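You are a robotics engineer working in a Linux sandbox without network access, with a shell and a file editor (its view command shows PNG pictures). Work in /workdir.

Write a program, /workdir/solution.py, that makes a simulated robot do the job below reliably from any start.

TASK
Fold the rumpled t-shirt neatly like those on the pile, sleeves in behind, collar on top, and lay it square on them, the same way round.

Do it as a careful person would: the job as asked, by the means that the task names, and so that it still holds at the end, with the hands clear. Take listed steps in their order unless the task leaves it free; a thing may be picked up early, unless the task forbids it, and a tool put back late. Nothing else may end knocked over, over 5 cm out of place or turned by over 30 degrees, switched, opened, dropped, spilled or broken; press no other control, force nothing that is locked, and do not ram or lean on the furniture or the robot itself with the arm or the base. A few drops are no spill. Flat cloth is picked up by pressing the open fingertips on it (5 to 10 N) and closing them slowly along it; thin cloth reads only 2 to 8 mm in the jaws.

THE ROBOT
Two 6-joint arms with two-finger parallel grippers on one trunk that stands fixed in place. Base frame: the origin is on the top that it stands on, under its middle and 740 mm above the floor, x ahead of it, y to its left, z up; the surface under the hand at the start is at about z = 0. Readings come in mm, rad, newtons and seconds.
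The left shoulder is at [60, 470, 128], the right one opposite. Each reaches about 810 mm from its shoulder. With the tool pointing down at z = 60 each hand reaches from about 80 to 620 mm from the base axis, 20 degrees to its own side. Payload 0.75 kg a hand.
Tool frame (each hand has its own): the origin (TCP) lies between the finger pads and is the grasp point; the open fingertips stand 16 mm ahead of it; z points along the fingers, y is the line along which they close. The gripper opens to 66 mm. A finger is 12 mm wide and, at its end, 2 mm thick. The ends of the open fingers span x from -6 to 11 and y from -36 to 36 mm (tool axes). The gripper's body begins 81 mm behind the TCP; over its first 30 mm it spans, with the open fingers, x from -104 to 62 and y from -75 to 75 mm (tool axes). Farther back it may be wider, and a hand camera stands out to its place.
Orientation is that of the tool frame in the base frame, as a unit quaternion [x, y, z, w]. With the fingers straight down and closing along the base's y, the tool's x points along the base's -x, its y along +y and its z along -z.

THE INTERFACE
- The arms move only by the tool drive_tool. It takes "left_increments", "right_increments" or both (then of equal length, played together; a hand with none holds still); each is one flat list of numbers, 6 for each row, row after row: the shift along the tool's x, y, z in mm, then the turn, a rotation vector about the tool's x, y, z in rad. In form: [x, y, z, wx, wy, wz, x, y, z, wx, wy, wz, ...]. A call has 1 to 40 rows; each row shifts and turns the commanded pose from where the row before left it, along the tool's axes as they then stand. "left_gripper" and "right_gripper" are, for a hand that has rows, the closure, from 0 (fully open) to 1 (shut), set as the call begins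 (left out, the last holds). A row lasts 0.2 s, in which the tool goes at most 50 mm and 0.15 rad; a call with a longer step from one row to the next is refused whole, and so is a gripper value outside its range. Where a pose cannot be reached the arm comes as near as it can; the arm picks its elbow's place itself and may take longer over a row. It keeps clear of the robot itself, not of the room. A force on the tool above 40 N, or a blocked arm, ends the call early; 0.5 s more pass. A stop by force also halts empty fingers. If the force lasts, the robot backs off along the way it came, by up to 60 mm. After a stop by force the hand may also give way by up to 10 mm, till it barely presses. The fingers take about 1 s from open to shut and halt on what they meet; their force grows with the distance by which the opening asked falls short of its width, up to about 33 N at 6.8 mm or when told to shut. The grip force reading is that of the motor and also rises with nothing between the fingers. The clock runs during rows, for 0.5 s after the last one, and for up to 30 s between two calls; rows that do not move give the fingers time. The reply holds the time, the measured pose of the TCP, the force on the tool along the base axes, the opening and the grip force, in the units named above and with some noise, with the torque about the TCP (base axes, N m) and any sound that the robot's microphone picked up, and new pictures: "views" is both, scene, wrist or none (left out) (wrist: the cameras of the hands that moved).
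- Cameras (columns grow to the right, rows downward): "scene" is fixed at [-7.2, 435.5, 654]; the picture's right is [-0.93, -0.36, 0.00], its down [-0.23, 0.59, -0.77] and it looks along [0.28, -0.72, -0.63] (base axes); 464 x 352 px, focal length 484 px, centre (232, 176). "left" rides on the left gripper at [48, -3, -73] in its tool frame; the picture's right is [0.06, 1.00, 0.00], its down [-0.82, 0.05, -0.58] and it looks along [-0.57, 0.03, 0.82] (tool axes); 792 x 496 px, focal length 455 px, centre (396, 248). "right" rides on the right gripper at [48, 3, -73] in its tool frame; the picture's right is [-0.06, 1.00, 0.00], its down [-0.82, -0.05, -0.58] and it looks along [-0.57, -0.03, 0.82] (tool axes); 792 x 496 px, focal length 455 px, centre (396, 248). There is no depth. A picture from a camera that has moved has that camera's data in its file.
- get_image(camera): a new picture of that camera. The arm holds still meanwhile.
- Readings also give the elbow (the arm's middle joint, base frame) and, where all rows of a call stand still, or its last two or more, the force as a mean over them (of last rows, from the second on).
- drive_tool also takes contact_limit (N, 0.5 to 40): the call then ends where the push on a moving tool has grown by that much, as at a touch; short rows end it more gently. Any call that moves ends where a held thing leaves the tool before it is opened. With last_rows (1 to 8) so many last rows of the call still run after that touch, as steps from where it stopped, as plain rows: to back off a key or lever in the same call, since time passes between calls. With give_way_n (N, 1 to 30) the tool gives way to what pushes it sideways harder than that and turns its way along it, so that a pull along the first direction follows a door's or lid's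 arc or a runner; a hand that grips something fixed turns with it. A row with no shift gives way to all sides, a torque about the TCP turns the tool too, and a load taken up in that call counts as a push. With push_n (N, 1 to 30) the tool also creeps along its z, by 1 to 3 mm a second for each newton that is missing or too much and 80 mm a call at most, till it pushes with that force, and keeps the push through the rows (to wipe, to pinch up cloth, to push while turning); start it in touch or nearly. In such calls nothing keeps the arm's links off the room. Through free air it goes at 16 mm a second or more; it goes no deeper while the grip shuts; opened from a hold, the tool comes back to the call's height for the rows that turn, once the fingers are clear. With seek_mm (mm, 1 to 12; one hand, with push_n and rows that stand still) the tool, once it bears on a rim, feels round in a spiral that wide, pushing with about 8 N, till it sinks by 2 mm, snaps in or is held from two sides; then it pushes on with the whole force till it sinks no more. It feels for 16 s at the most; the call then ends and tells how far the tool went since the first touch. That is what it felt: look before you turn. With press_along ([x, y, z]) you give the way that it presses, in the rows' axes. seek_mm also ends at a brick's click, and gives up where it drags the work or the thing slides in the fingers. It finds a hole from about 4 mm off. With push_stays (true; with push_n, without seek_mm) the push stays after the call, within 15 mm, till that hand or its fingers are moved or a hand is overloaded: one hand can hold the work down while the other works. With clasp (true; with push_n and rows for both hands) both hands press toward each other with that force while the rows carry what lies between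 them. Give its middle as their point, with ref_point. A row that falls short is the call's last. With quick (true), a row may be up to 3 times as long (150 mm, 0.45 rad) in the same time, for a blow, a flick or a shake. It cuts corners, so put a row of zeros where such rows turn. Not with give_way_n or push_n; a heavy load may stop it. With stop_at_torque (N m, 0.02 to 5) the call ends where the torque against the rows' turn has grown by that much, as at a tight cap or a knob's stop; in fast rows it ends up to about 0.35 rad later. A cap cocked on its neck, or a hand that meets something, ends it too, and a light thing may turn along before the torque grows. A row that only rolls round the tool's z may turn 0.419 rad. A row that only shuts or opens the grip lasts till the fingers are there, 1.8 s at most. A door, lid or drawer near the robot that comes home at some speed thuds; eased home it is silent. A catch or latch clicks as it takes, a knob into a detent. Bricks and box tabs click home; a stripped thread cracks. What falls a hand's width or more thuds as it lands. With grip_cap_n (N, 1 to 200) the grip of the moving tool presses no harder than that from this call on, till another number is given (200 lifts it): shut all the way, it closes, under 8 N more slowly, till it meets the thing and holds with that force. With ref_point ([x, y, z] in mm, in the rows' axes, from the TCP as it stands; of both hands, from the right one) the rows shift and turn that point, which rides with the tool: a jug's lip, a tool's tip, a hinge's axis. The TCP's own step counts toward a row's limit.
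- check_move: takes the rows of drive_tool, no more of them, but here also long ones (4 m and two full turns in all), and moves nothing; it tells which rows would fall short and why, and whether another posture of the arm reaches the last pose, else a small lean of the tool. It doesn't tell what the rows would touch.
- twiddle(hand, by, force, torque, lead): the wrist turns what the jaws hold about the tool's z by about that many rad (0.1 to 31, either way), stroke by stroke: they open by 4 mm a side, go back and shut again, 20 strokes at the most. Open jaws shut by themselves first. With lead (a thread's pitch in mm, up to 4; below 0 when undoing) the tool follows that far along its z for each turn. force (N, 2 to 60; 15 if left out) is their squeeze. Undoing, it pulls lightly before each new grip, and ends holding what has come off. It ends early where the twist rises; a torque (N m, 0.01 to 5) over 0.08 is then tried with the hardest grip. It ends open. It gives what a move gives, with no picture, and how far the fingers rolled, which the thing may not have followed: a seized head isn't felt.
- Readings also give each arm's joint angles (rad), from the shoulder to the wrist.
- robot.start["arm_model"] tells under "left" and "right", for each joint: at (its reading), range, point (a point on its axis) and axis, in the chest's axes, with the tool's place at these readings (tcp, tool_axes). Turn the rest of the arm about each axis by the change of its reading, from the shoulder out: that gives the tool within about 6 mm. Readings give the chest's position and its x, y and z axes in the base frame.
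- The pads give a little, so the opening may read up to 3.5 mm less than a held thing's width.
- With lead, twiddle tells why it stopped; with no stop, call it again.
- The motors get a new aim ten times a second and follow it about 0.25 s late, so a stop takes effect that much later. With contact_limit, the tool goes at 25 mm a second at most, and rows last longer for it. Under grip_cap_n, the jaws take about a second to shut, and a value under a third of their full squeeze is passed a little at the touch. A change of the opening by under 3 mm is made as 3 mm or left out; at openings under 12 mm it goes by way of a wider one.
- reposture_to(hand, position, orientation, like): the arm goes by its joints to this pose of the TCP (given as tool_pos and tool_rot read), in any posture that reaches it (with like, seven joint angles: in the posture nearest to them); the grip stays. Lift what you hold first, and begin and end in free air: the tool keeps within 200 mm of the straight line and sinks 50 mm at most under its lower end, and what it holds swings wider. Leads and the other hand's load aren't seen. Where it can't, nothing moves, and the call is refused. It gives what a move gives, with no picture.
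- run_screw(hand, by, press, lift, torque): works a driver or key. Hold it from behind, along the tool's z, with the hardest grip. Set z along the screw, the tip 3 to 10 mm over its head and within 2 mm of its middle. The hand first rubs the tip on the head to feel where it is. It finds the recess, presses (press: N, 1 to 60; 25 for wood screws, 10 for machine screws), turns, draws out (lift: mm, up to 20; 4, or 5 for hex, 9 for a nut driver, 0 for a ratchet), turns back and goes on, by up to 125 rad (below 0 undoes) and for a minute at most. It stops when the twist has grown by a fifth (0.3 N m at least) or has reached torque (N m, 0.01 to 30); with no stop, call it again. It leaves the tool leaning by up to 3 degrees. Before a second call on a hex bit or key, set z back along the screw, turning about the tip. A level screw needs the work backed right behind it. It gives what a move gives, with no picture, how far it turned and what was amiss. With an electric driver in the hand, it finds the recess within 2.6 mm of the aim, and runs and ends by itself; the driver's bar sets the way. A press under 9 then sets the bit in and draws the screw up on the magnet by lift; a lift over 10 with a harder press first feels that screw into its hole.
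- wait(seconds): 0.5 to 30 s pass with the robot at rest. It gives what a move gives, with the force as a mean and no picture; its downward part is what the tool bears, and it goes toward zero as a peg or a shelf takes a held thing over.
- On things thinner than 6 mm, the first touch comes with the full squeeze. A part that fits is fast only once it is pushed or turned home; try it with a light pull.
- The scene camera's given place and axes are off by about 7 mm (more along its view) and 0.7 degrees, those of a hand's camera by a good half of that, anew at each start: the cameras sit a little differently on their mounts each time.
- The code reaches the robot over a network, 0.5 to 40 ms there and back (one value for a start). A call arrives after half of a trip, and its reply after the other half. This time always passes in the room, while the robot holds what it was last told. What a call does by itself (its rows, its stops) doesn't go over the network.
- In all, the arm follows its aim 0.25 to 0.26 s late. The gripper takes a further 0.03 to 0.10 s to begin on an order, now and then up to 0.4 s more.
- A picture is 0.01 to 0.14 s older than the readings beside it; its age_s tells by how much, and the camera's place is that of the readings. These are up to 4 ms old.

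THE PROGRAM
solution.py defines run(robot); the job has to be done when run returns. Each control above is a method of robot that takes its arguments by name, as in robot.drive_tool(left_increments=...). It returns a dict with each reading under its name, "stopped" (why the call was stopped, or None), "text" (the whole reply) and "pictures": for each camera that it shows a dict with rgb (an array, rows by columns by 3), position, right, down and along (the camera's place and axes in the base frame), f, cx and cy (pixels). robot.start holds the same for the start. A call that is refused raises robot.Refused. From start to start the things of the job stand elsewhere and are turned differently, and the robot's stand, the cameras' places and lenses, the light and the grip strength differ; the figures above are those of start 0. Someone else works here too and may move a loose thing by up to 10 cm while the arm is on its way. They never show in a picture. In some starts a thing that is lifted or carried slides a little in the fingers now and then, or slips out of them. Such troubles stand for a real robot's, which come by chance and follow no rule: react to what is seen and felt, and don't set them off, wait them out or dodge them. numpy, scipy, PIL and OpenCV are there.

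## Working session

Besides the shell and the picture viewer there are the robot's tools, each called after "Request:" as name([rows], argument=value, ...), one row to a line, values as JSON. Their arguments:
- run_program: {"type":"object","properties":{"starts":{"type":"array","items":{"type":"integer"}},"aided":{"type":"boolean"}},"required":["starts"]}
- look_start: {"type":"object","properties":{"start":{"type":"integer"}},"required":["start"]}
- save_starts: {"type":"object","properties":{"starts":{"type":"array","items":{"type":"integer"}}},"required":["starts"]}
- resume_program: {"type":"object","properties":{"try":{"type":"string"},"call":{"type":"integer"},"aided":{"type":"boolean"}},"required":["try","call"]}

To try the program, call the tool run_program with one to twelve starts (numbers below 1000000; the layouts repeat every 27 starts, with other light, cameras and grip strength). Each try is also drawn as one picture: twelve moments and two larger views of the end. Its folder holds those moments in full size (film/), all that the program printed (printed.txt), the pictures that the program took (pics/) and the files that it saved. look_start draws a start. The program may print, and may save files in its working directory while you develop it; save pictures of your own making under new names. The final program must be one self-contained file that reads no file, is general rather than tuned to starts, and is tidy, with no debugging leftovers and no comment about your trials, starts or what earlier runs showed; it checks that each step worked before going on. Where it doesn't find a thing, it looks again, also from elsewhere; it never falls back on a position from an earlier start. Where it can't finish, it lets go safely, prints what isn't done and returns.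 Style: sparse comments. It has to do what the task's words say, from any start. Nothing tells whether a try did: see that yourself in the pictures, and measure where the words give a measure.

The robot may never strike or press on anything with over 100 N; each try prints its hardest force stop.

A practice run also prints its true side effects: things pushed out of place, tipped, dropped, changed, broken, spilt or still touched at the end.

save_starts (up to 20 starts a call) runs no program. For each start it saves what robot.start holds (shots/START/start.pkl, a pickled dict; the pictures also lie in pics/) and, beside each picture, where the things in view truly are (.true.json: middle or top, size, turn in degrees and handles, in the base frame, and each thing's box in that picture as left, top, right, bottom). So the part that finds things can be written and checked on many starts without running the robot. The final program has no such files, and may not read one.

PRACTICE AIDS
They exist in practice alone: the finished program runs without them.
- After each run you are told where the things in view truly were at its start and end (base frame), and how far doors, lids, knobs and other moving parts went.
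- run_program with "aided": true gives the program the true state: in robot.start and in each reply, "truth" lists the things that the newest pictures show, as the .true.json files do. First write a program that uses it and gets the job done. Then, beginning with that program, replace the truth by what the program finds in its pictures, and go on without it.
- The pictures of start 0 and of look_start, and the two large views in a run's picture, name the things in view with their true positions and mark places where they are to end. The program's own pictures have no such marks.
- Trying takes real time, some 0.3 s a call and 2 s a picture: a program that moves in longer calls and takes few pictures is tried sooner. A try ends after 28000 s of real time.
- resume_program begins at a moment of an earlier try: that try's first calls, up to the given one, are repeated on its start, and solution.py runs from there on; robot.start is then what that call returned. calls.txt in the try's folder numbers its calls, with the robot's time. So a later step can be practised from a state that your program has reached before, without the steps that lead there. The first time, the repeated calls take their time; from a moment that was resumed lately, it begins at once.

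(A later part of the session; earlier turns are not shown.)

```bash
cd /workdir; cat mk.sh; wc -l src/*.py; cat src/job.py
```

```text
#!/bin/bash
cd /workdir; if [ $# = 0 ]; then set -- src/motion.py src/vision.py src/shape.py src/hands.py src/job.py src/debug.py; fi
cat "$@" > solution.py; python3 -m py_compile solution.py
   78 src/debug.py
  353 src/hands.py
  314 src/job.py
  311 src/motion.py
  132 src/shape.py
  282 src/vision.py
 1470 total


class Job(Hands):
    """The shirt is spread, folded at both sides, turned, folded across and laid on the pile."""

    ATTEMPTS = 5

    def __init__(self, robot):
        super().__init__(robot)
        self.slack, self.stacked = 1.0, False

    def check(self, error, tolerance, trouble):
        log('check', trouble, np.round(error, 2), tolerance, 'FAILS' * bool(np.abs(error).max() > tolerance))
        expect(np.abs(error).max() <= tolerance * self.slack, trouble)

    def clear_of_pile(self, near, far):
        """The least y at which the table is free between two values of x."""
        edge = along_edges(self.pile.corners(15), 20)
        return max([-200.0, *edge[(edge[:, 0] > near) & (edge[:, 0] < far), 1]])

    def fetch(self, xy, z=0.0):
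        """Brings the shirt to the middle of the table with one hand."""
        def way(arm):
            start, end = arm.bearing(xy), arm.bearing((380, 170))
            return self.plan({arm: [mark(xy, z, start), mark(xy, 400, start), mark((320, 110), 380, end),
                                    mark((380, 170), 60, end)]})

        steps = first_possible(way, sorted(self.arms, key=lambda arm: np.linalg.norm(xy - arm.shoulder[:2])))
        self.park()
        return self.handle(steps)

    def draw_out(self, mask, scores):
        """Lifts the shirt by a tip and trails it out; its far tip is then a corner, and both are laid down taut."""
        left, right = self.arms

        def trail(score):
            xy, ridge = tip_toward(mask, score, 20)
            turn = wrap(1.2 - ridge)
            dump('tip', self.views, mask, [xy], [self.pile.corners()])
            return self.plan({left: [mark(place, z, ridge + share * turn) for place, z, share in (
                (xy, 0, 0), (xy, 190, 0), ((320, 100), 570, 0.3), ((255, 10), 545, 0.5), ((262, 30), 490, 0.6),
                ((365, 290), 240, 1), ((460, min(535, self.left_end - 45)), 35, 1))]})

        try:
            steps = first_possible(trail, scores)
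        except Trouble:
            return self.fetch(GRID.reshape(-1, 2)[np.argmax(depth_in(mask))])
        self.travel({right: self.overhead(right, np.array([350.0, -300.0]), 480)})
        if not (self.pinch(steps[0]) and self.carry(steps[1:])):
            return self.set_down()
        self.views = self.shoot({right: self.overhead(right, np.array([310, 180]))})
        mask, held = self.shirt(), left.mark()
        if mask is None:
            return self.set_down()
        xy, ridge = tip_toward(mask, lambda edge: np.linalg.norm(edge - held[:2], axis=1))
        span, turn = min(np.linalg.norm(xy - held[:2]) + 25, 490), wrap(-QUARTER - ridge)
        dump('laid', self.views, mask, [xy, held]); log('span', span)
        ways = {left: [held], right: [mark(xy, 0, ridge)]}
        for x, y, z, slew in ((320, 200, 185, -0.2), (270, 150, 385, -0.25), (240, 160, 295, -0.3),
                              (360, 190, 155, -0.15), (470, 210, 12, 0)):
            half = ray(QUARTER + slew) * span / 2
            ways[left].append(mark((x, y) + half, z, held[3] + 0.3 + slew))
            ways[right].append(mark((x, y) - half, z, ridge + turn + slew))
        return self.handle(self.plan(ways))

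    def lay_flat(self, grips, across, span, seam, way, lean=0.0):
        """Steps that hang the shirt from its top and its hem and draw it down on the table, collar to the left.

        The grips lie so far across from the shirt's middle line; way is the sense along x in which it is drawn."""
        turn, drop = wrap(QUARTER - seam), across[0] + 245
        centre = min(410.0, self.wall - across[0] - 35) if way > 0 else self.wall - 305
        y = max(15.0, self.clear_of_pile(centre - 160, centre + 160) + 30)

        def swung(far):
            ways = {arm: [mark(xy, 0, seam), mark(xy, 120, seam)] for arm, xy in zip(self.arms, grips)}
            for x, z, share in ((-60, drop + 10, 0.5), (-far, drop, -0.5), (97 - far, drop - 85, 0.2),
                                (across[0] - 35, 32, 0.8), (across[0], 7, 1)):
                lead, back = share * (across[0] - across[1]), (-way * lean * (z < 40), 0)
                upper = (centre + way * x, y + math.sqrt(span ** 2 - lead ** 2))
                ways[self.left].append(mark(upper, z, seam + turn, back))
                ways[self.right].append(mark((centre + way * (x - lead), y), z, seam + turn, back))
            log('lay flat', np.round(across), span, turn, way, far)
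            return self.plan(ways)

        self.reachable({arm: mark(xy, 0, seam) for arm, xy in zip(self.arms, grips)})
        return first_possible(swung, [far for far in (272, 255, 235, 210) if centre - way * far > 80])

    def hang_by_cuff(self, side):
        """Steps that lay the shirt out on its back by a cuff and the hem's corner below it."""
        hem, cuff, seam, out = side
        grips = cuff - 14 * out - 13 * seam, hem - 13 * out + 15 * seam
        dump('side', self.views, None, grips)
        span = np.clip(np.linalg.norm(grips[0] - grips[1]) + 12, 290, 305)
        way = np.sign(out @ normal(seam)) * (-1 if self.print is None else 1)
        return self.lay_flat(grips, (221, 142), span, heading(seam), way)

    def hang_by_shoulder(self, shirt, side):
        """Steps that lay the shirt out smooth on its back by a shoulder and the hem's corner below it."""
        out = side * normal(shirt.axis)
        grips = (shirt.on_edge(side * SHOULDER, side * COLLAR, 12) - 22 * shirt.axis - 4 * out,
                 shirt.on_edge(side * HEM, -side * HEM, 22) + 16 * shirt.axis)
        dump('shoulder', self.views, None, grips, [shirt.corners])
        return self.lay_flat(grips, (120, 133), 358, heading(shirt.axis), side * (-1 if self.print is None else 1))

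    def spread(self, mask):
        """Gets the shirt to lie flat on its back, collar to the left."""
        drawn = 0
        for _ in range(16):
            shirt, front_up = Shirt(mask), self.print is not None
            log('shirt', *np.round([shirt.cover, shirt.misfit, shirt.length, shirt.width(HEM), heading(shirt.axis), shirt.strain[[COLLAR, -COLLAR, SHOULDER, HEM]].max()], 2), front_up, shirt.has_sleeve(1), shirt.has_sleeve(-1))
            dump('look', self.views, mask, [], [shirt.corners] if shirt.cover > 0.7 else [])
            if front_up and shirt.is_flat() and shirt.axis[1] > 0.8:
                return shirt
            sides = find_sides(mask) if shirt.cover > 0.45 else []
            doubt = {k: shirt.strain[k * HEM] + 0.5 * shirt.strain[k * SHOULDER] - 60 * shirt.has_sleeve(k)
                     + 12 * k * front_up for k in (1, -1)}
            holds = [(self.hang_by_shoulder, shirt, side) for side in sorted(doubt, key=doubt.get) if shirt.is_open()]
            holds += [(self.hang_by_cuff, side) for side in sorted(sides, key=lambda side: side[3][0])]
            try:
                self.handle(first_possible(lambda hold: hold[0](*hold[1:]), holds))
                drawn = 0
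            except Trouble:
                self.set_down()
                with contextlib.suppress(Trouble):
                    self.draw_out(mask, tip_scores(mask, [side[1] for side in sides], drawn))
                self.set_down()
                drawn += 1
            mask = self.find()
        raise Trouble("the shirt does not lie flat")

    def fold_first(self, shirt):
        """Lifts the shirt along the far side's fold, so that this side drops behind, and lays it down on its front."""
        upper, lower = self.pile.width / 2 + 4, self.pile.width / 2 + 4
        shoulder = shirt.on_edge(COLLAR, SHOULDER, (upper - HALF[-1, 0]) * 1.17) - 22 * shirt.axis
        hem = shirt.on_edge(HEM, -HEM, HALF[0, 0] - lower) + 16 * shirt.axis
        dump('line', self.views, shirt.mask, [shoulder, hem], [shirt.corners]); log('line', np.linalg.norm(shoulder - hem))
        steps = self.lay_flat((shoulder, hem), (upper, lower), 376, heading(shoulder - hem), -1, 0.4)
        expect(self.handle(steps, 46), "the shirt slipped while its first side was folded")

    def fold_second(self, mask):
        """Lays the other side over the back, by its cuff and its hem's corner."""
        expect(self.print is None, "the shirt did not turn on to its front")
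        edge, points, axis = outline(mask), GRID[mask], ray(QUARTER)
        for _ in range(2):
            along, across = points @ axis, points @ normal(axis)
            rows = np.array([(a, across[np.abs(along - a) < 5].min())
                             for a in np.linspace(along.min() + 40, along.max() - 70, 12)])
            slope, crease = np.polyfit(*rows.T, 1)
            out, axis = normal(axis), unit(axis + slope * normal(axis))
        cuff = edge[np.argmax(edge @ (out + 0.35 * axis))] - 11 * out - 17 * axis
        hem = edge[np.argmax(edge @ (out - axis))] - 12 * out + 15 * axis
        ways, flaps = {}, []
        for arm, xy, less, end, up in ((self.left, cuff, 11, 36, 0), (self.right, hem, 8, 27, 8)):
            flap = xy @ out - (crease + slope * xy @ axis) - (self.pile.width - less)
            ways[arm] = [mark(xy - (flap - 16) * (1 - math.cos(s)) * out + up * s / math.pi * axis,
                              0.68 * flap * math.sin(s) + end * math.sqrt(s / math.pi), heading(axis),
                              0.75 * s / math.pi * out) for s in np.linspace(0, math.pi, 7)]
            flaps.append(flap)
            log('flap', arm.name, flap)
        dump('half', self.views, mask, [cuff, hem, ways[self.left][-1], ways[self.right][-1]])
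        self.check(rows[:, 1] - slope * rows[:, 0] - crease, 10, "the first fold is crooked")
        self.check(flaps[0] - (HALF[CUFF - 1, 0] - self.pile.width / 2 + 4), 28, "the second sleeve does not lie flat")
        self.check(flaps[1] - (HALF[0, 0] - self.pile.width / 2 - 12), 22, "the hem does not lie flat")
        expect(self.handle(self.plan(ways), 32, 24), "the shirt slipped while its second side was folded")

    def strip_place(self):
        """Where both hands can reach both ends of the shirt once its sides are folded in."""
        strip = Slab((min(335.0, self.wall - 280), 100.0), 2.85, LENGTH, self.pile.width)
        while self.pile.outside(along_edges(strip.corners(), 12)).min() < 40:
            strip.centre[1] += 5
        return strip

    def turn_strip(self, mask, strip, place):
        """Slides the strip round by its two ends."""
        local = strip.local(GRID[mask])
        spine = local[np.abs(local[:, 1]) < 7, 0]
        ways = {self.left: [], self.right: []}
        for share in np.linspace(0, 1, 7):
            slab = Slab(strip.centre + share * (place.centre - strip.centre),
                        strip.yaw + share * wrap(place.yaw - strip.yaw), 0, 0)
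            ways[self.left].append(mark(slab.place(spine.max() - 18 + 4 * share), 0, slab.yaw))
            ways[self.right].append(mark(slab.place(spine.min() + 20 - 4 * share), 4, slab.yaw))
        dump('strip', self.views, mask, [way[0] for way in ways.values()], [strip.corners()], z=10.0)
        self.slide(self.plan(ways))

    def align_strip(self):
        """Checks the strip and turns it till its hem points ahead; returns its mask and rectangle."""
        area, place = Slab((self.wall - 290, 210.0), QUARTER, 500, 300, 10.0), self.strip_place()
        for _ in range(4):
            mask = self.find(area)
            axis = np.linalg.eigh(np.cov(GRID[mask].T))[1][:, 1]
            strip, widths = find_strip(mask, axis * np.sign(axis @ ray((QUARTER + place.yaw) / 2)))
            log('strip', strip.length, strip.width, strip.yaw, strip.centre, np.round(widths).astype(int).tolist())
            self.check(strip.length - LENGTH, 22, "the folded sides are bunched up")
            self.check(widths - (self.pile.width - 8), 26, "the sides are not folded straight")
            if abs(wrap(strip.yaw - place.yaw)) < 0.2 and np.linalg.norm(strip.centre - place.centre) < 35:
                return mask, strip
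            self.turn_strip(mask, strip, place)
            area = Slab(place.centre, place.yaw, 490, 260, 10.0)
        raise Trouble("the shirt cannot be turned")

    def edges(self, mask, slab, along, inset):
        """How far to the left of the slab's middle line each hand takes the edge on its own side."""
        local = slab.local(GRID[mask])
        row = local[np.abs(local[:, 0] - along) < 10, 1]
        sides = np.percentile(row, 99.5) - inset, np.percentile(row, 0.5) + inset
        return dict(zip(self.arms, sides if math.cos(slab.yaw) > 0 else sides[::-1]))

    def fold_across(self, mask, strip):
        """Takes the shoulders by both edges and turns them over on to the hem."""
        pull = VARY('pull', (0, 4))
        start, end, ways = strip.length / 2 - 55, 5 - strip.length / 2, {}
        sides = self.edges(mask, strip, start, 12)
        middle = np.mean(list(sides.values()))
        for arm, across in sides.items():
            inwards = arm.side * ray(strip.yaw + QUARTER)
            ways[arm] = [mark(strip.place(start, across), 6, strip.yaw, 0.2 * inwards)]
            for share in np.linspace(0, 1, 10)[1:]:
                s = share * math.pi
                xy = strip.place(start + (end - start) * (1 - math.cos(s)) / 2, across - share * middle)
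                z = 0.4 * (start - end) * math.sin(s) + 12 + 26 * share
                ways[arm].append(mark(xy, z, strip.yaw + arm.side * s, 0.75 * inwards))
        dump('turned', self.views, mask, [way[k] for way in ways.values() for k in (0, -1)], [strip.corners()], z=10.0)
        steps = self.plan(ways)
        expect(self.pinch(steps[0], 42, 9), "the shoulders cannot be pinched")
        steps = self.as_held(steps, pull)
        half = len(steps) * 2 // 3
        expect(self.carry(steps[:half], 30) and self.carry(steps[half:], 25), "the shirt slipped while it was folded across")
        log('at', *[np.round(arm.tips() - steps[-1][arm][:3]) for arm in self.arms])
        self.release(32)

    def stack(self, mask, packet, under, hem):
        """Takes the packet by both edges at the shoulders, all layers together, and lays it on the pile."""
        pile, pull = self.pile, VARY('pull', (0, 4))
        along = min(packet.length / 2 - 55, packet.local(hem)[0] - 22)
        outer, lower = self.edges(mask, packet, along, 0), self.edges(under, packet, along, 0)
        sides = {arm: arm.side * (min(arm.side * outer[arm], arm.side * lower[arm]) - 11) for arm in self.arms}
        high = pile.top + 175

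        def held(slab, along, z, lean=0.7):
            return {arm: mark(slab.place(along, sides[arm]), z, slab.yaw, -arm.side * lean * ray(slab.yaw + QUARTER))
                    for arm in self.arms}

        first = first_possible(self.reachable, [held(pile, k - packet.length / 2, high) for k in range(24, 100, 12)])
        last = first_possible(self.reachable, [held(pile, along - k, pile.top + 32) for k in range(5, 65, 8)])
        start, end = (pile.local(step[self.left][:2])[0] for step in (first, last))
        midway = Slab((packet.centre + pile.centre) / 2, (packet.yaw + pile.yaw) / 2, 0, 0)
        path = [held(packet, along, 8, 0.15), held(packet, along - 3, 50, 0.5), held(packet, along - 20, 100),
                held(packet, along - 80, high), held(midway, 0, high), first, held(pile, start + 15, pile.top + 125),
                held(pile, end - 22, pile.top + 72), held(pile, end + 3, pile.top + 50), last]
        dump('packet', self.views, mask, list(path[0].values()), [packet.corners(), outline(under)], z=20.0)
        log('along', along, 'outer', *outer.values(), 'lower', *lower.values()); log('lay from', start, 'to', end)
        steps = self.plan({arm: [step[arm] for step in path] for arm in self.arms})
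        expect(self.pinch(steps[0], 48, 10), "the folded shirt cannot be pinched")
        steps = self.as_held(steps, pull)
        lift = min(i for i, step in enumerate(steps) if step[self.left][2] > 99) + 1
        over = max(i for i, step in enumerate(steps) if step[self.left][2] > high - 1) + 1
        for part, speed in ((steps[:lift], 25), (steps[lift:over], 35), (steps[over:], 22)):
            expect(self.carry(part, speed), "the folded shirt slipped on its way to the pile")
            log('at', *[np.round(arm.tips() - part[-1][arm][:3]) for arm in self.arms])
        self.release(40)
        self.stacked = True

    def inspect(self, before, packet, patch):
        """Checks the shirt on the pile by its print, and by what it adds to the pile's outline."""
        pile = self.pile
        after = self.look(Slab(pile.centre, pile.yaw, 300, 300, pile.top))
        dump('done', after, None, [], [pile.corners()], z=pile.top + 18)
        log('pile', pile.centre, pile.yaw, pile.length, pile.width, pile.top)
        laid = find_print(after, self.wall, pile.centre)
        expect(laid and laid.top > pile.top + 8, "the shirt does not lie on the pile")
        bare = np.any([view.plan(view.table, pile.top + 15) for view in before], axis=0)
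        added = grown(grown(footprint(after, pile.top + 15, self.wall) & bare, -2), 2) & filled(pile.corners(120))
        local = pile.local(GRID[added | filled(pile.corners())])
        over = np.r_[local.max(0), -local.min(0)] - np.tile((pile.length / 2, pile.width / 2), 2)
        log('print', pile.local(laid.centre), packet.local(patch.centre), wrap(2 * (laid.yaw - pile.yaw)) / 2, wrap(2 * (patch.yaw - packet.yaw)) / 2, laid.top, patch.top)
        self.check(pile.local(laid.centre) - packet.local(patch.centre), 22, "the shirt lies off the pile's middle")
        self.check(wrap(2 * (laid.yaw - pile.yaw - patch.yaw + packet.yaw)) / 2, 0.2, "the shirt lies askew on the pile")
        self.check(over, 28, "the shirt hangs over the pile's edge")

    def fold(self, mask):
        shirt = self.spread(mask)
        self.locate_pile()
        self.fold_first(shirt)
        self.fold_second(self.find())
        under, strip = self.align_strip()
        self.fold_across(under, strip)
        before = self.locate_pile()
        mask = self.find(Slab(strip.place(-125), strip.yaw, 290, 260, 20.0))
        packet, widths = find_strip(mask, -ray(strip.yaw))
        patch = find_print(self.views, self.wall, packet.centre)
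        log('packet', packet.length, packet.width, packet.yaw, np.round(widths).astype(int).tolist())
        expect(self.print is not None and patch, "the shirt's front is not on top")
        self.check(packet.length - self.pile.length - 5, 22, "the folded shirt has not the pile's length")
        self.check(widths - self.pile.width - 5, 25, "the folded shirt has not the pile's width")
        self.check(packet.local(patch.centre)[1] + 6, 20, "the collar is not in the middle")
        self.stack(mask, packet, under, strip.place(-strip.length / 2))
        self.inspect(before, packet, patch)

    def run(self):
        self.survey()
        for attempt in range(self.ATTEMPTS):
            self.slack = (1.0, 1.0, 1.15, 1.3, 3.0)[attempt] * SLACK
            try:
                if self.stacked:
                    self.stacked = not self.fetch(self.pile.place(40), self.pile.top + 15)
                    expect(not self.stacked, "the shirt cannot be taken off the pile")
                mask = self.shirt() if attempt == 0 else None
                return self.fold(self.find() if mask is None else mask)
            except (Trouble, self.robot.Refused, ValueError) as error:
                log('TROUBLE', repr(error), _tb.format_exc() if not isinstance(error, Trouble) else '')
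                trouble = error
                self.set_down()
        raise trouble
```

```bash
cd /workdir; cat src/motion.py src/hands.py src/debug.py
```

```text
import contextlib
import copy
import itertools
import math
import re

import cv2
import numpy as np
from scipy import ndimage, optimize
from scipy.spatial.transform import Rotation as Rot

UP = np.array([0.0, 0.0, 1.0])
TIP = 16.0
QUARTER = math.pi / 2
# The hand as balls in the tool's frame: x, y, z and radius.
HAND = np.array([(0, 0, 0, 14), (0, 15, -42, 18), (0, -15, -42, 18), (0, 55, -95, 26), (0, -55, -95, 26),
                 (0, 0, -100, 30), (0, 0, -150, 38), (0, 0, -200, 45), (50, 0, -78, 16), (-55, 0, -105, 18),
                 (-96, 0, -112, 28)], float)
# The forearm as balls: share of the way from the wrist to the elbow, and radius.
FOREARM = np.array([(0.2, 42), (0.4, 38), (0.6, 38), (0.8, 38)])
RADII = np.r_[HAND[:, 3], FOREARM[:, 1]]


class Trouble(Exception):
    pass


def expect(condition, trouble):
    if not condition:
        raise Trouble(trouble)


def unit(v):
    v = np.asarray(v, float)
    return v / (np.linalg.norm(v) + 1e-12)


def wrap(a):
    return (a + math.pi) % (2 * math.pi) - math.pi


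def heading(v):
    return math.atan2(v[1], v[0])


def ray(a):
    return np.array([math.cos(a), math.sin(a)])


def at(xy, z):
    return np.array([xy[0], xy[1], z], float)


def rz(a):
    c, s = math.cos(a), math.sin(a)
    return np.array([[c, -s, 0], [s, c, 0], [0, 0, 1.0]])


def ry(a):
    c, s = math.cos(a), math.sin(a)
    return np.array([[c, 0, s], [0, 1.0, 0], [-s, 0, c]])


def tilt(lean, toward):
    """The turn that makes downward fingers point toward a heading."""
    return rz(toward) @ ry(-lean) @ rz(-toward)


def tool_axes(yaw, lean=0.0, toward=0.0):
    """Fingers down, closing across the heading yaw, then leant."""
    return rz(toward) @ ry(-lean) @ rz(yaw - toward) * (-1, 1, -1)


def pose_of(mark):
    """A mark holds the fingertips' place, the hand's yaw, and its lean as a vector in the table's plane."""
    R = tool_axes(mark[3], math.hypot(mark[4], mark[5]), heading(mark[4:]))
    return mark[:3] - TIP * R[:, 2], R


def mark(xy, z, yaw=0.0, lean=(0.0, 0.0)):
    return np.array([xy[0], xy[1], z, yaw, *lean], float)


class Arm:
    """One arm. Its poses are true ones: the joints' errors are taken off on the way to the motors."""

    BEND = 0.196
    SWING = 1.3

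    def __init__(self, name, start):
        model = start["arm_model"][name]
        points = np.array(model["point"], float)
        self.name = name
        self.side = 1.0 if points[1, 1] > 0 else -1.0
        self.shoulder = points[1] + np.array(start["chest position"], float)
        self.upper = np.linalg.norm(points[3] - points[1])
        self.fore = np.linalg.norm(points[5] - points[3])
        self.hand = np.linalg.norm(np.array(model["tcp"]) - points[5])
        self.limits = np.array(model["range"], float)[[0, 1, 3, 4, 5, 6]]
        self.error = np.zeros(12)
        self.view = self.fingers = self.blind = None
        self.wall, self.pile = 1e3, None
        self.read(start)
        self.sync()

    def read(self, reply):
        self.reading = (np.array(reply[self.name + "_tool_pos"], float),
                        Rot.from_quat(reply[self.name + "_tool_rot"]).as_matrix())
        self.pos, self.rot = self.true(*self.reading)
        self.width = reply[self.name + "_gripper_width"]
        self.force = abs(reply[self.name + "_force"][2])

    def sync(self):
        self.p, self.R, self.adrift = self.pos.copy(), self.rot.copy(), True

    def correct(self, error):
        sent = self.motor(self.p, self.R)
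        self.error = np.array(error)
        self.p, self.R = self.true(*sent)
        self.pos, self.rot = self.true(*self.reading)

    def true(self, p, R):
        return self.pose(self.joints(p, R) + self.error[:6])

    def motor(self, p, R):
        return self.pose(self.joints(p, R) - self.error[:6])

    def tips(self):
        return self.pos + TIP * self.rot[:, 2]

    def loaded(self):
        return 0.6 < self.width < 20

    def bearing(self, p):
        return heading(np.asarray(p)[:2] - self.shoulder[:2])

    def joints(self, p, R):
        w = p - self.hand * R[:, 2] - self.shoulder
        a, b = self.upper, self.fore
        d = np.clip(np.linalg.norm(w), 50, a + b - 1e-3)
        first = math.atan2(math.hypot(w[0], w[1]), w[2]) - math.acos((a * a + d * d - b * b) / (2 * a * d))
        elbow = math.pi - math.acos((a * a + b * b - d * d) / (2 * a * b))
        M = (rz(heading(w)) @ ry(first + elbow)).T @ R
        return np.array([heading(w), first - self.BEND, elbow + self.BEND, math.atan2(M[1, 2], M[0, 2]),
                         math.acos(np.clip(M[2, 2], -1, 1)), math.atan2(M[2, 1], -M[2, 0])])

    def pose(self, q):
        first, pitch = q[1] + self.BEND, q[1] + q[2]
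        R = rz(q[0]) @ ry(pitch) @ rz(q[3]) @ ry(q[4]) @ rz(q[5])
        w = rz(q[0]) @ (self.upper * ry(first)[:, 2] + self.fore * ry(pitch)[:, 2])
        return self.shoulder + w + self.hand * R[:, 2], R

    def balls(self, p, R):
        q, wrist = self.joints(p, R), p - self.hand * R[:, 2]
        elbow = self.shoulder + self.upper * rz(q[0]) @ ry(q[1] + self.BEND)[:, 2]
        return np.vstack([p + HAND[:, :3] @ R.T, wrist + FOREARM[:, :1] * (elbow - wrist)])

    def strain(self, p, R, yaw=None):
        """By how much the pose passes each bound of the arm and the room, in rad or in 100 mm."""
        q = self.joints(p, R) - self.error[:6]
        if yaw is not None:
            q[5] = q[0] - yaw + wrap(q[5] - q[0] + yaw)
        balls, size = p + HAND[:, :3] @ R.T, HAND[:, 3]
        low = balls[:, 2] - size
        floor = self.pile.top * np.clip(1 - self.pile.outside(balls[:, :2]) / 40, 0, 1) if self.pile else 0.0
        off = np.linalg.norm(balls[:, :2] - self.shoulder[:2], axis=1)
        column = np.hypot(off, np.maximum(balls[:, 2] - 140, 0)) - size
        foot = np.hypot(np.maximum(off - 70, 0), np.maximum(balls[:, 2] - 49, 0)) - 0.7 * size
        wrist = p - self.hand * R[:, 2] - self.shoulder
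        room = [np.linalg.norm(wrist) - (self.upper + self.fore - 16), 75 - np.linalg.norm(wrist[:2]),
                (balls[:, 0] + size).max() - (self.wall - 14), (floor + 6 - low)[1:].max(),
                62 - column.min(), 74 - foot.min(), (42 + size - np.linalg.norm(balls[:, :2], axis=1)).max()]
        return np.maximum(np.r_[np.array(room) / 100, self.limits[:, 0] + 0.1 - q, q - self.limits[:, 1] + 0.1,
                                0.3 - q[4], abs(q[3]) - 1.4, 4 * (abs(q[0]) - self.SWING)], 0)

    def reaches(self, p, R):
        return self.strain(np.asarray(p, float), R).max() < 0.03

    def mark(self):
        z, bearing = self.R[:, 2], self.bearing(self.p)
        lean = math.acos(np.clip(-z[2], -1, 1))
        yaw = heading(-(tilt(-lean, heading(z)) @ self.R)[:, 0])
        roll = bearing - self.joints(self.p, self.R)[5]
        return np.r_[self.p + TIP * z, roll + wrap(yaw - roll), lean * unit(z[:2])]

    def swing(self, start, end):
        """Poses along a straight line in the joints."""
        q0, q1 = self.joints(*start), self.joints(*end)
        return [self.pose(q0 + (q1 - q0) * share) for share in np.linspace(0, 1, 13)]


def gap(poses):
    """The free room between the two arms, given the pose of each."""
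    a, b = (arm.balls(*pose[:2]) for arm, pose in poses.items())
    return (np.linalg.norm(a[:, None] - b, axis=2) - RADII[:, None] - RADII).min()


def hides(balls, eye, points):
    """Which points an arm's balls hide from the eye."""
    rays = points - eye
    rays /= np.linalg.norm(rays, axis=1, keepdims=True)
    ahead = np.maximum(rays @ (balls - eye).T, 0)
    return (((balls - eye) ** 2).sum(1) - ahead ** 2 < (RADII + 15) ** 2).any(1)


def settle(wanted, before=None, level=False, strict=True):
    """The marks nearest to the wanted ones that the arms can hold together, and what the changes cost.

    Only yaw and lean are changed. With level, the slant of the line between a hand's fingertips is kept."""
    arms = list(wanted)

    def marks(x):
        return {arm: wanted[arm] + np.r_[0, 0, 0, change] for arm, change in zip(arms, x.reshape(-1, 3))}

    def faults(x):
        poses = {arm: (*pose_of(m), m[3]) for arm, m in marks(x).items()}
        near = [max(0.0, 14 - gap(poses)) / 100] if len(arms) > 1 else []
        return np.concatenate([arm.strain(*pose) for arm, pose in poses.items()] + [near])

    def misfit(x, weight):
        slant = [4.0 * level * (m[4:] @ ray(m[3] + QUARTER) - wanted[arm][4:] @ ray(wanted[arm][3] + QUARTER))
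                 for arm, m in marks(x).items()]
        return np.r_[x * np.tile((1.0 + level, 1, 1), len(arms)), slant, 0.5 * (x - start), weight * faults(x)]

    x = start = np.zeros(3 * len(arms)) if before is None else before
    for weight in (15, 40, 100):
        fit = optimize.least_squares(misfit, x + 0.01, method="lm", ftol=3e-3, xtol=3e-3, max_nfev=20 * len(x), args=(weight,))
        x = fit.x
        if faults(x).max() < 0.025 or not strict:
            return marks(x), x, fit.cost
    raise Trouble(" and ".join(f"the {arm.name} hand cannot get to {np.round(wanted[arm][:3])}" for arm in arms))


def resample(path, shares):
    """Poses at the given (fractional) indices of a list of poses."""
    out = []
    for s in shares:
        i = min(int(s), len(path) - 2)
        (p0, R0), (p1, R1) = path[i], path[i + 1]
        turn = Rot.from_matrix(R0.T @ R1).as_rotvec()
        out.append((p0 + (p1 - p0) * (s - i), R0 @ Rot.from_rotvec(turn * (s - i)).as_matrix()))
    return out


def rows_of(path):
    rows = []
    for (p0, R0), (p1, R1) in zip(path, path[1:]):
        rows += [*(R0.T @ (p1 - p0)), *Rot.from_matrix(R0.T @ R1).as_rotvec()]
    return [round(float(v), 5) for v in rows]


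class Rig:
    def __init__(self, robot):
        self.robot = robot
        self.arms = self.left, self.right = Arm("left", robot.start), Arm("right", robot.start)
        self.last = robot.start

    def take(self, reply):
        self.last = reply
        for arm in self.arms:
            arm.read(reply)
        return reply

    def move(self, paths, step=40.0, turn=0.135, rest=0, **options):
        """Leads each arm through its poses; all arms start and end together. True if it got there."""
        paths = {arm: [(arm.p, arm.R)] + [(np.asarray(p, float), R) for p, R in way] for arm, way in paths.items()}
        n = max(len(way) for way in paths.values()) - 1
        even = {arm: resample(way, np.linspace(0, len(way) - 1, n + 1)) for arm, way in paths.items()}
        cost = np.zeros(n)
        for way in even.values():
            for i, ((p0, R0), (p1, R1)) in enumerate(zip(way, way[1:])):
                angle = Rot.from_matrix(R0.T @ R1).magnitude()
                cost[i] = max(cost[i], np.linalg.norm(p1 - p0) / step, angle / turn, 1e-6)
        clock = np.concatenate([[0], np.cumsum(cost)])
        shares = np.interp(np.linspace(0, clock[-1], int(math.ceil(clock[-1])) + 1), clock, np.arange(n + 1))
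        return self.play({arm: resample(way, shares) + [way[-1]] * rest for arm, way in even.items()}, **options)

    def play(self, paths, grip=None, **options):
        """Plays paths of one pose a row; the first pose of each is where the arm was last sent."""
        count = len(next(iter(paths.values()))) - 1
        for first in range(0, count, 40):
            call = dict(options)
            for arm, way in paths.items():
                call[arm.name + "_increments"] = rows_of([arm.motor(*pose) for pose in way[first:first + 41]])
                if grip is not None:
                    call[arm.name + "_gripper"] = grip
            reply = self.take(self.robot.drive_tool(**call))
            short = {key.split()[0]: int(re.search(r"\d+", str(text))[0])
                     for key, text in reply.items() if "out of reach" in key}
            for arm, way in paths.items():
                arm.p, arm.R = way[min(first + min(short.values(), default=40), count)]
                if reply["stopped"] or arm.name in short or (short and np.linalg.norm(arm.p - arm.pos) > 25):
                    arm.sync()
                elif "push_n" in options:
                    # A push leaves the command a little beyond what the fingers touch.
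                    arm.p, arm.adrift = arm.p + ((arm.pos - arm.p) @ arm.R[:, 2] + 5) * arm.R[:, 2], True
            if short or reply["stopped"]:
                return False
        return True

    def hold(self, arms, rows=1, **options):
        return self.play({arm: [(arm.p, arm.R)] * (rows + 1) for arm in arms}, **options)

    def anchor(self, arm):
        """Gives the arm its pose outright, since a stop or a push leaves its command in doubt."""
        p, R = arm.motor(arm.p, arm.R)
        with contextlib.suppress(self.robot.Refused):
            self.take(self.robot.reposture_to(hand=arm.name, position=p.round(1).tolist(),
                                              orientation=Rot.from_matrix(R).as_quat().round(5).tolist(),
                                              like=list(self.last[arm.name + "_joint angles"])))
            arm.adrift = False


def between(steps, spacing):
    """The steps, each a mark for every hand, with more put in so that no hand goes farther than the spacing."""
    out = steps[:1]
    for a, b in zip(steps, steps[1:]):
        n = 1 + int(max(np.linalg.norm((b[arm] - a[arm]) * (1, 1, 1, 120, 120, 120)) for arm in a) / spacing)
        out += [{arm: a[arm] + (b[arm] - a[arm]) * k / n for arm in a} for k in range(1, n + 1)]
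    return out


def first_possible(attempt, options):
    trouble = Trouble("there is no way to take the shirt")
    for option in options:
        try:
            return attempt(option)
        except Trouble as error:
            log('no plan', error)
            trouble = error
    raise trouble


class Eyes(Rig):
    """Looking with the hands' cameras."""

    def __init__(self, robot):
        super().__init__(robot)
        self.wall = self.left_end = self.right_end = self.pile = None
        self.views, self.mask, self.print, self.unseen = [], None, None, None

    def travel(self, goals, **options):
        """Takes empty hands to poses in free air, by way of places farther apart if they would meet."""
        def drawn_back(arm, pose):
            away = max(0.0, min(120.0, np.linalg.norm(pose[0][:2] - arm.shoulder[:2]) - 330))
            return pose[0] + at(-away * ray(arm.bearing(pose[0])), 20), pose[1]

        def route(arm, leave, arrive):
            here = (arm.p, arm.R)
            if arm not in goals:
                return [here, here]
            stops = [here] + [drawn_back(arm, here)] * leave + [drawn_back(arm, goals[arm])] * arrive + [goals[arm]]
            return [pose for a, b in zip(stops, stops[1:]) for pose in arm.swing(a, b)]

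        for arm in goals:
            if arm.adrift:
                self.anchor(arm)
        routes = []
        for leave, arrive in ((0, 0), (0, 1), (1, 0), (1, 1)):
            paths = {arm: route(arm, leave, arrive) for arm in self.arms}
            even = [resample(way, np.linspace(0, len(way) - 1, 25)) for way in paths.values()]
< truncated lines 362-480 >
...iew in self.views], axis=0)
        return any((grown(part, -5) & filled(self.pile.corners(-8))).sum() > 30 for part in blobs(table, 2500))

    def shirt(self, z=4.0):
        """Where the last pictures show the shirt on the table; notes its print, and edges that they leave unseen."""
        cloth, table, vivid = (np.zeros(SHAPE, bool) for _ in range(3))
        corners = self.pile.corners(10)
        for view in self.views:
            shadow = view.ground(view.pixels([at(c, self.pile.top) for c in corners]), z)
            hidden = filled(cv2.convexHull(np.vstack([shadow, corners]).astype(np.float32))[:, 0])
            cloth |= view.plan(view.cloth, z) & ~hidden
            vivid |= view.plan(view.print, z) & ~hidden
            table |= view.plan(view.table, z)
        within = (GRID[..., 0] < self.wall - 8) & (GRID[..., 1] < self.left_end - 4) & (GRID[..., 1] > self.right_end + 4)
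        mask = grown(grown((cloth | vivid) & ~table & within, 2), -2)
        parts = blobs(grown(grown(ndimage.binary_fill_holes(mask), -2), 2), 2000)
        if not parts:
            return None
        self.mask = parts[0]
        holes = blobs(grown(grown(grown(grown(self.mask, 40), -40) & ~grown(cloth, 1), -3), 4), 300)
        self.print = next((hole for hole in holes if (hole & vivid).sum() > 200), None)
        if self.print is not None:
            self.mask = ndimage.binary_fill_holes(self.mask | self.print & hull_of(self.mask))
        self.unseen = grown(self.mask, 1) & ~self.mask & ~grown(table, 5) & grown(within, -6)
        return self.mask

    def find(self, area=None):
        """Looks for the shirt in the area, then elsewhere, and once more where its edge was out of sight."""
        areas = [Slab((self.wall - 250, y), QUARTER, 520, 460, 4.0) for y in (220.0, 430.0, -250.0)]
        level = area.top if area else 4.0
        for area in [area] * bool(area) + areas:
            self.views = self.look(area)
            if self.pile_moved():
                self.locate_pile()
            if self.shirt(level) is not None:
                log('unseen', self.unseen.sum())
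                if self.unseen.sum() > 20:
                    self.views += self.look(Slab(GRID[self.unseen].mean(0), 0.0, 240, 240, level))
                    self.shirt(level)
                    log('unseen still', self.unseen.sum())
                return self.mask
        raise Trouble("the shirt is not to be seen")


class Hands(Eyes):
    """Pinching, carrying and letting go."""

    def __init__(self, robot):
        super().__init__(robot)
        self.holding = []

    def plan(self, ways):
        """Steps that the arms can follow. A way starts with its pinch, whose yaw is the heading of the ridge it raises."""
        steps = between([dict(zip(ways, marks)) for marks in zip(*ways.values())], 110)

        def turned(step, rolls):
            return {arm: step[arm] + (0, 0, 0, roll, 0, 0) for arm, roll in zip(ways, rolls)}

        def rolls_of(arm):
            ridge, bearing = ways[arm][0][3], arm.bearing(ways[arm][0])
            return [0.0] if arm in self.holding else [bearing - ridge + wrap(ridge + k - bearing) for k in (0, math.pi)]

        def follow(option):
            path = [option[2]]
            for step in steps[1:]:
                path.append(settle(turned(step, option[1]), path[-1][1]))
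            return [step[0] for step in path]

        options = []
        for rolls in itertools.product(*map(rolls_of, ways)):
            with contextlib.suppress(Trouble):
                first = settle(turned(steps[0], rolls), level=True)
                options.append((first[2] + settle(turned(steps[-1], rolls))[2], rolls, first))
        return first_possible(follow, sorted(options, key=lambda option: option[0]))

    def reachable(self, step):
        """The step, if the hands can get there with their fingers one way round or the other."""
        settle({arm: mark(m, m[2], arm.bearing(m) + wrap(2 * (m[3] - arm.bearing(m))) / 2, m[4:])
                for arm, m in step.items()})
        return step

    def hover(self, marks, opening):
        """Brings the free hands over their marks, and returns them."""
        above = settle({arm: m + (0, 0, 70, 0, 0, 0) for arm, m in marks.items()})[0]
        arms = [arm for arm in marks if arm not in self.holding]
        goals = {arm: pose_of(above[arm]) for arm in arms}
        if not self.travel(goals, grip=1 - opening / 66):
            self.park(*arms)
            expect(self.travel(goals, grip=1 - opening / 66), "the hands cannot get over the shirt")
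        self.holding += arms
        return arms

    def press(self, marks, push):
        """Lets the fingertips sink till they rest on the cloth with about that force."""
        poses = {arm: pose_of(m) for arm, m in marks.items()}
        self.move({arm: [(p - 9 * R[:, 2], R)] for arm, (p, R) in poses.items()}, step=35)
        for rows in (5, 2, 3, 3, 3):
            heights = [arm.pos[2] for arm in marks]
            self.hold(marks, rows, push_n=push)
            if rows < 5 and all(z - arm.pos[2] < 1.5 and arm.force < push + 10 for z, arm in zip(heights, marks)):
                break
        log('touch', *[np.round(arm.tips() - m[:3]) for arm, m in marks.items()])

    def pinch(self, marks, opening=36.0, force=6.0):
        """Presses the open fingertips on the cloth and closes them along it. True if every hand holds some."""
        arms = self.hover(marks, opening)
        for inset, push in ((0, force), (7, 10), (15, 10)):
            if inset:
                log('missed', [arm.name for arm in arms])
                self.move({arm: [(arm.p - 35 * arm.R[:, 2], arm.R)] for arm in arms}, step=35)
                self.hold(arms, 1, grip=1 - opening / 66)
            self.press({arm: marks[arm] + mark(inset * inward(self.mask, marks[arm][:2]), 0) for arm in arms}, push)
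            self.hold(arms, 2, grip=1.0, push_n=push)
            log('shut', *[(np.round(arm.tips() - marks[arm][:3]), arm.width) for arm in arms])
            arms = [arm for arm in arms if not arm.loaded()]
            if not arms:
                break
        return self.holds()

    def slide(self, steps, opening=56.0, push=4.0):
        """Presses the open fingertips on the cloth and moves it over the table."""
        self.hover(steps[0], opening)
        self.press(steps[0], push)
        fine = between(steps, 35)[1:]
        self.move({arm: [pose_of(step[arm] + mark((0, 0), arm.mark()[2] - steps[0][arm][2])) for step in fine]
                   for arm in steps[0]}, step=20, turn=0.1, push_n=push)
        log('slid', *[np.round(arm.tips() - m[:3]) for arm, m in steps[-1].items()])
        self.release(opening)

    def holds(self):
        return all(arm.loaded() for arm in self.holding)

    def as_held(self, steps, pull):
        """The steps after a pinch, with the hands as far apart as it left them, and each pulling a little more."""
        def line(step):
            return unit(step[self.left][:2] - step[self.right][:2])

        off = {arm: (arm.tips() - steps[0][arm][:3])[:2] @ line(steps[0]) + arm.side * pull for arm in self.arms}
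        log('as held', *off.values())
        return [{arm: step[arm] + mark(off[arm] * line(step), 0) for arm in self.arms} for step in steps[1:]]

    def carry(self, steps, step=45.0, **options):
        """Follows the steps from where the hands are, past any that fall short. True if they still hold the cloth."""
        fine, stops = between([{arm: arm.mark() for arm in steps[0]}] + list(steps), 35)[1:], 0
        while fine:
            paths = {arm: [pose_of(marks[arm]) for marks in fine] for arm in steps[0]}
            if self.move(paths, step=step, turn=0.14, **options):
                break
            stops += bool(self.last["stopped"])
            if stops > 1 or not self.holds():
                return False
            apart = sum(np.linalg.norm([p - arm.pos for p, _ in way], axis=1) for arm, way in paths.items())
            fine = fine[np.argmin(apart) + 2:]
        return self.holds()

    def release(self, opening=28.0, keep=()):
        arms, self.holding = [arm for arm in self.holding if arm not in keep], list(keep)
        if arms:
            self.hold(arms, 1, grip=1 - opening / 66)
            self.carry([settle({arm: arm.mark() + np.r_[up * UP - back * arm.R[:, 2], 0, 0, 0] for arm in arms},
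                               strict=False)[0] for up, back in ((12, 20), (70, 45))])

    def set_down(self):
        """Lowers whatever the hands still hold on to the table and lets go."""
        loaded = [arm for arm in self.holding if arm.loaded() and arm.p[2] > 90]
        if loaded:
            self.release(keep=loaded)
            marks = {arm: arm.mark() for arm in loaded}
            shift = (350, 280 if loaded == [self.left] else 120) - np.mean([m[:2] for m in marks.values()], axis=0)
            with contextlib.suppress(Trouble):
                for arm in set(self.arms) - set(loaded):
                    self.park(arm)
                self.carry(first_possible(self.plan, (
                    {arm: [m, mark(m[:2] + share * shift / 2, m[2], m[3]), mark(m[:2] + share * shift, 45, m[3])]
                     for arm, m in marks.items()} for share in (1, 0.5, 0)))[1:])
        self.release()

    def handle(self, steps, opening=36.0, step=45.0, loose=28.0):
        """Pinches, carries and lets go. True if the cloth was held all the way."""
        if self.pinch(steps[0], opening) and self.carry(steps[1:], step):
            self.release(loose)
            return True
        log('lost', *[arm.width for arm in self.holding])
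        self.set_down()
        return False


import time as _time, traceback as _tb
SLACK = 1.6
_log = []; _now = [0.0]; _V = [0]; _chosen = {}
def log(*a):
    line = f'[{_now[0]:.0f}] ' + ' '.join(str(round(float(x), 2)) if isinstance(x, (float, np.floating)) else str(x) for x in a)
    open('log.txt', 'a').write(line + '\n')
def VARY(name, options):
    if name not in _chosen:
        k = _V[0]
        for n in _chosen.values(): k //= n[1]
        _chosen[name] = (options[k % len(options)], len(options)); log('VARY', name, _chosen[name][0])
    return _chosen[name][0]
class TimeUp(BaseException): pass
class Logged:
    CAP = 420
    def __init__(self, robot):
        self.r = robot; self.start = robot.start; self.Refused = robot.Refused; self.n = 0; self.truth = robot.start.get('truth')
    def __getattr__(self, name):
        f = getattr(self.r, name)
        def g(**kw):
            if _now[0] > self.CAP: raise TimeUp()
            r = f(**kw); self.n += 1; _now[0] = r.get('t', _now[0])
            extra = {k[:12]: v for k, v in r.items() if 'reach' in k or 'sound' in k or 'heard' in k}
            if name == 'drive_tool':
                s = ''
                for h in ('left', 'right'):
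                    if h + '_increments' in kw:
                        n = len(kw[h + '_increments']) // 6
                        s += f" {h[0].upper()}{np.round(r[h + '_tool_pos']).astype(int).tolist()} w{r[h + '_gripper_width']} Fz{r[h + '_force'][2]}"
                log(f"{'!!' if r['stopped'] or extra else '  '}#{self.n} n{n}{s}", r['stopped'] or '', extra or '')
            for t in r.get('truth') or []:
                if 'own_corners' in t: log('    truth', [[int(v) for v in c] for c in t['own_corners']], 'neck', t['neck'], 'open', t['lies_open'], 'top', t['top_z'], {k: v for k, v in t.items() if k not in ('name', 'centre', 'top_z', 'own_corners', 'lies_open', 'neck', 'box')} or '')
            return r
        return g
_later = []
def dump(*a, **kw):
    _later.append((a, kw))
def _dump(k0, name, views, mask=None, pts=(), polys=(), z=4.0):
    acc = np.zeros(SHAPE + (3,), np.float32); w = np.zeros(SHAPE, np.float32)
    for v in views:
        ok = np.ones(v.rgb.shape[:2], bool) if not v.arm or v.arm.fingers is None else ~v.arm.fingers
        k = v.plan(ok, z) * (0.02 + 0.98 * v.plan(v.cloth | v.table | v.print, z)) * (1 if v.arm else 0.05)
        k = k / (1 + (np.linalg.norm(GRID - v.place[:2], axis=2) / 150) ** 4)
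        acc += v.plan(v.rgb, z) * k[..., None]; w += k
    im = np.ascontiguousarray((acc / (w[..., None] + 1e-9))[..., ::-1].astype(np.uint8))
    c = lambda p: tuple(int(round(x)) for x in ((np.asarray(p)[:2] - ORIGIN) / CELL)[::-1])
    if mask is not None: im[grown(mask, 1) & ~mask] = (0, 255, 0)
    for poly in polys: cv2.polylines(im, [np.array([c(p) for p in poly])], True, (255, 255, 255), 1)
    for p in pts: cv2.circle(im, c(p), 2, (255, 0, 0), -1)
    for x in range(0, 700, 100):
        for y in range(-500, 700, 100): cv2.circle(im, c((x, y)), 1, (255, 255, 255) if x and y else (0, 255, 255), -1)
    cv2.imwrite(f'd{k0:02d}_{name}.png', im[::-1, ::-1])
    if mask is not None: cv2.imwrite(f'm{k0:02d}_{name}.png', mask.astype(np.uint8) * 255)
def flush():
    for k, (a, kw) in enumerate(_later): _dump(k, *a, **kw)
def layout(robot):
    key = {0: [336, 113, 230, 314, -164, 268], 1: [272, 318, 353, 395, -470, 204], 2: [323, 266, 279, 352, -46, 228], 3: [375, 335, 231, 289, -20, 229], 4: [329, 259, 230, 288, -38, 274], 5: [342, 96, 229, 265, -119, 285], 6: [287, 427, 261, 396, -469, 204], 7: [327, 385, 293, 396, -470, 204], 8: [362, 331, 232, 290, -16, 228], 9: [333, 122, 229, 310, -171, 230], 10: [305, 327, 298, 289, -21, 229], 11: [343, 87, 229, 315, -161, 230], 12: [382, 284, 231, 350, -54, 228], 13: [300, 292, 323, 351, -46, 228], 14: [262, 327, 349, 396, -469, 205], 15: [360, 381, 302, 396, -470, 204], 16: [272, 228, 309, 290, -16, 228], 17: [396, 383, 282, 288, -26, 229], 18: [291, 301, 339, 290, -9, 228], 19: [292, 443, 312, 396, -470, 204], 20: [345, 83, 229, 313, -166, 230], 21: [290, 302, 334, 350, -58, 228], 22: [296, 340, 308, 396, -470, 205], 23: [299, 293, 314, 287, -46, 273], 24: [337, 315, 282, 290, -5, 228], 25: [321, 373, 337, 396, -470, 205], 26: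 [340, 100, 229, 323, -145, 230]}
    p = np.r_[robot.start['left_tool_pos'], robot.start['right_tool_pos']]
    return min(key, key=lambda k: np.linalg.norm(p - key[k]))
import pickle as _pk
_states = {}
_take = Rig.play
def _play(self, *a, **kw):
    r = _take(self, *a, **kw)
    _states[self.robot.n] = {arm.name: (arm.p, arm.R) for arm in self.arms}
    return r
Rig.play = _play
def save(job):
    _pk.dump(dict(states=_states, arms={arm.name: (arm.error, None if arm.fingers is None else np.packbits(arm.fingers)) for arm in job.arms}, wall=job.wall, ends=(job.left_end, job.right_end), pile=job.pile and vars(job.pile),
                  start={k: job.robot.start[k] for k in ('arm_model', 'chest position')}, V=_V[0]), open('state.pkl', 'wb'))
def run(robot):
    _V[0] = layout(robot); log('layout', _V[0])
    job = Job(Logged(robot))
    try: job.run(); log('DONE'); job.park()
    except BaseException as e: log('ENDED', _tb.format_exc()); print('ended', type(e).__name__, e)
    finally: save(job); flush()
```

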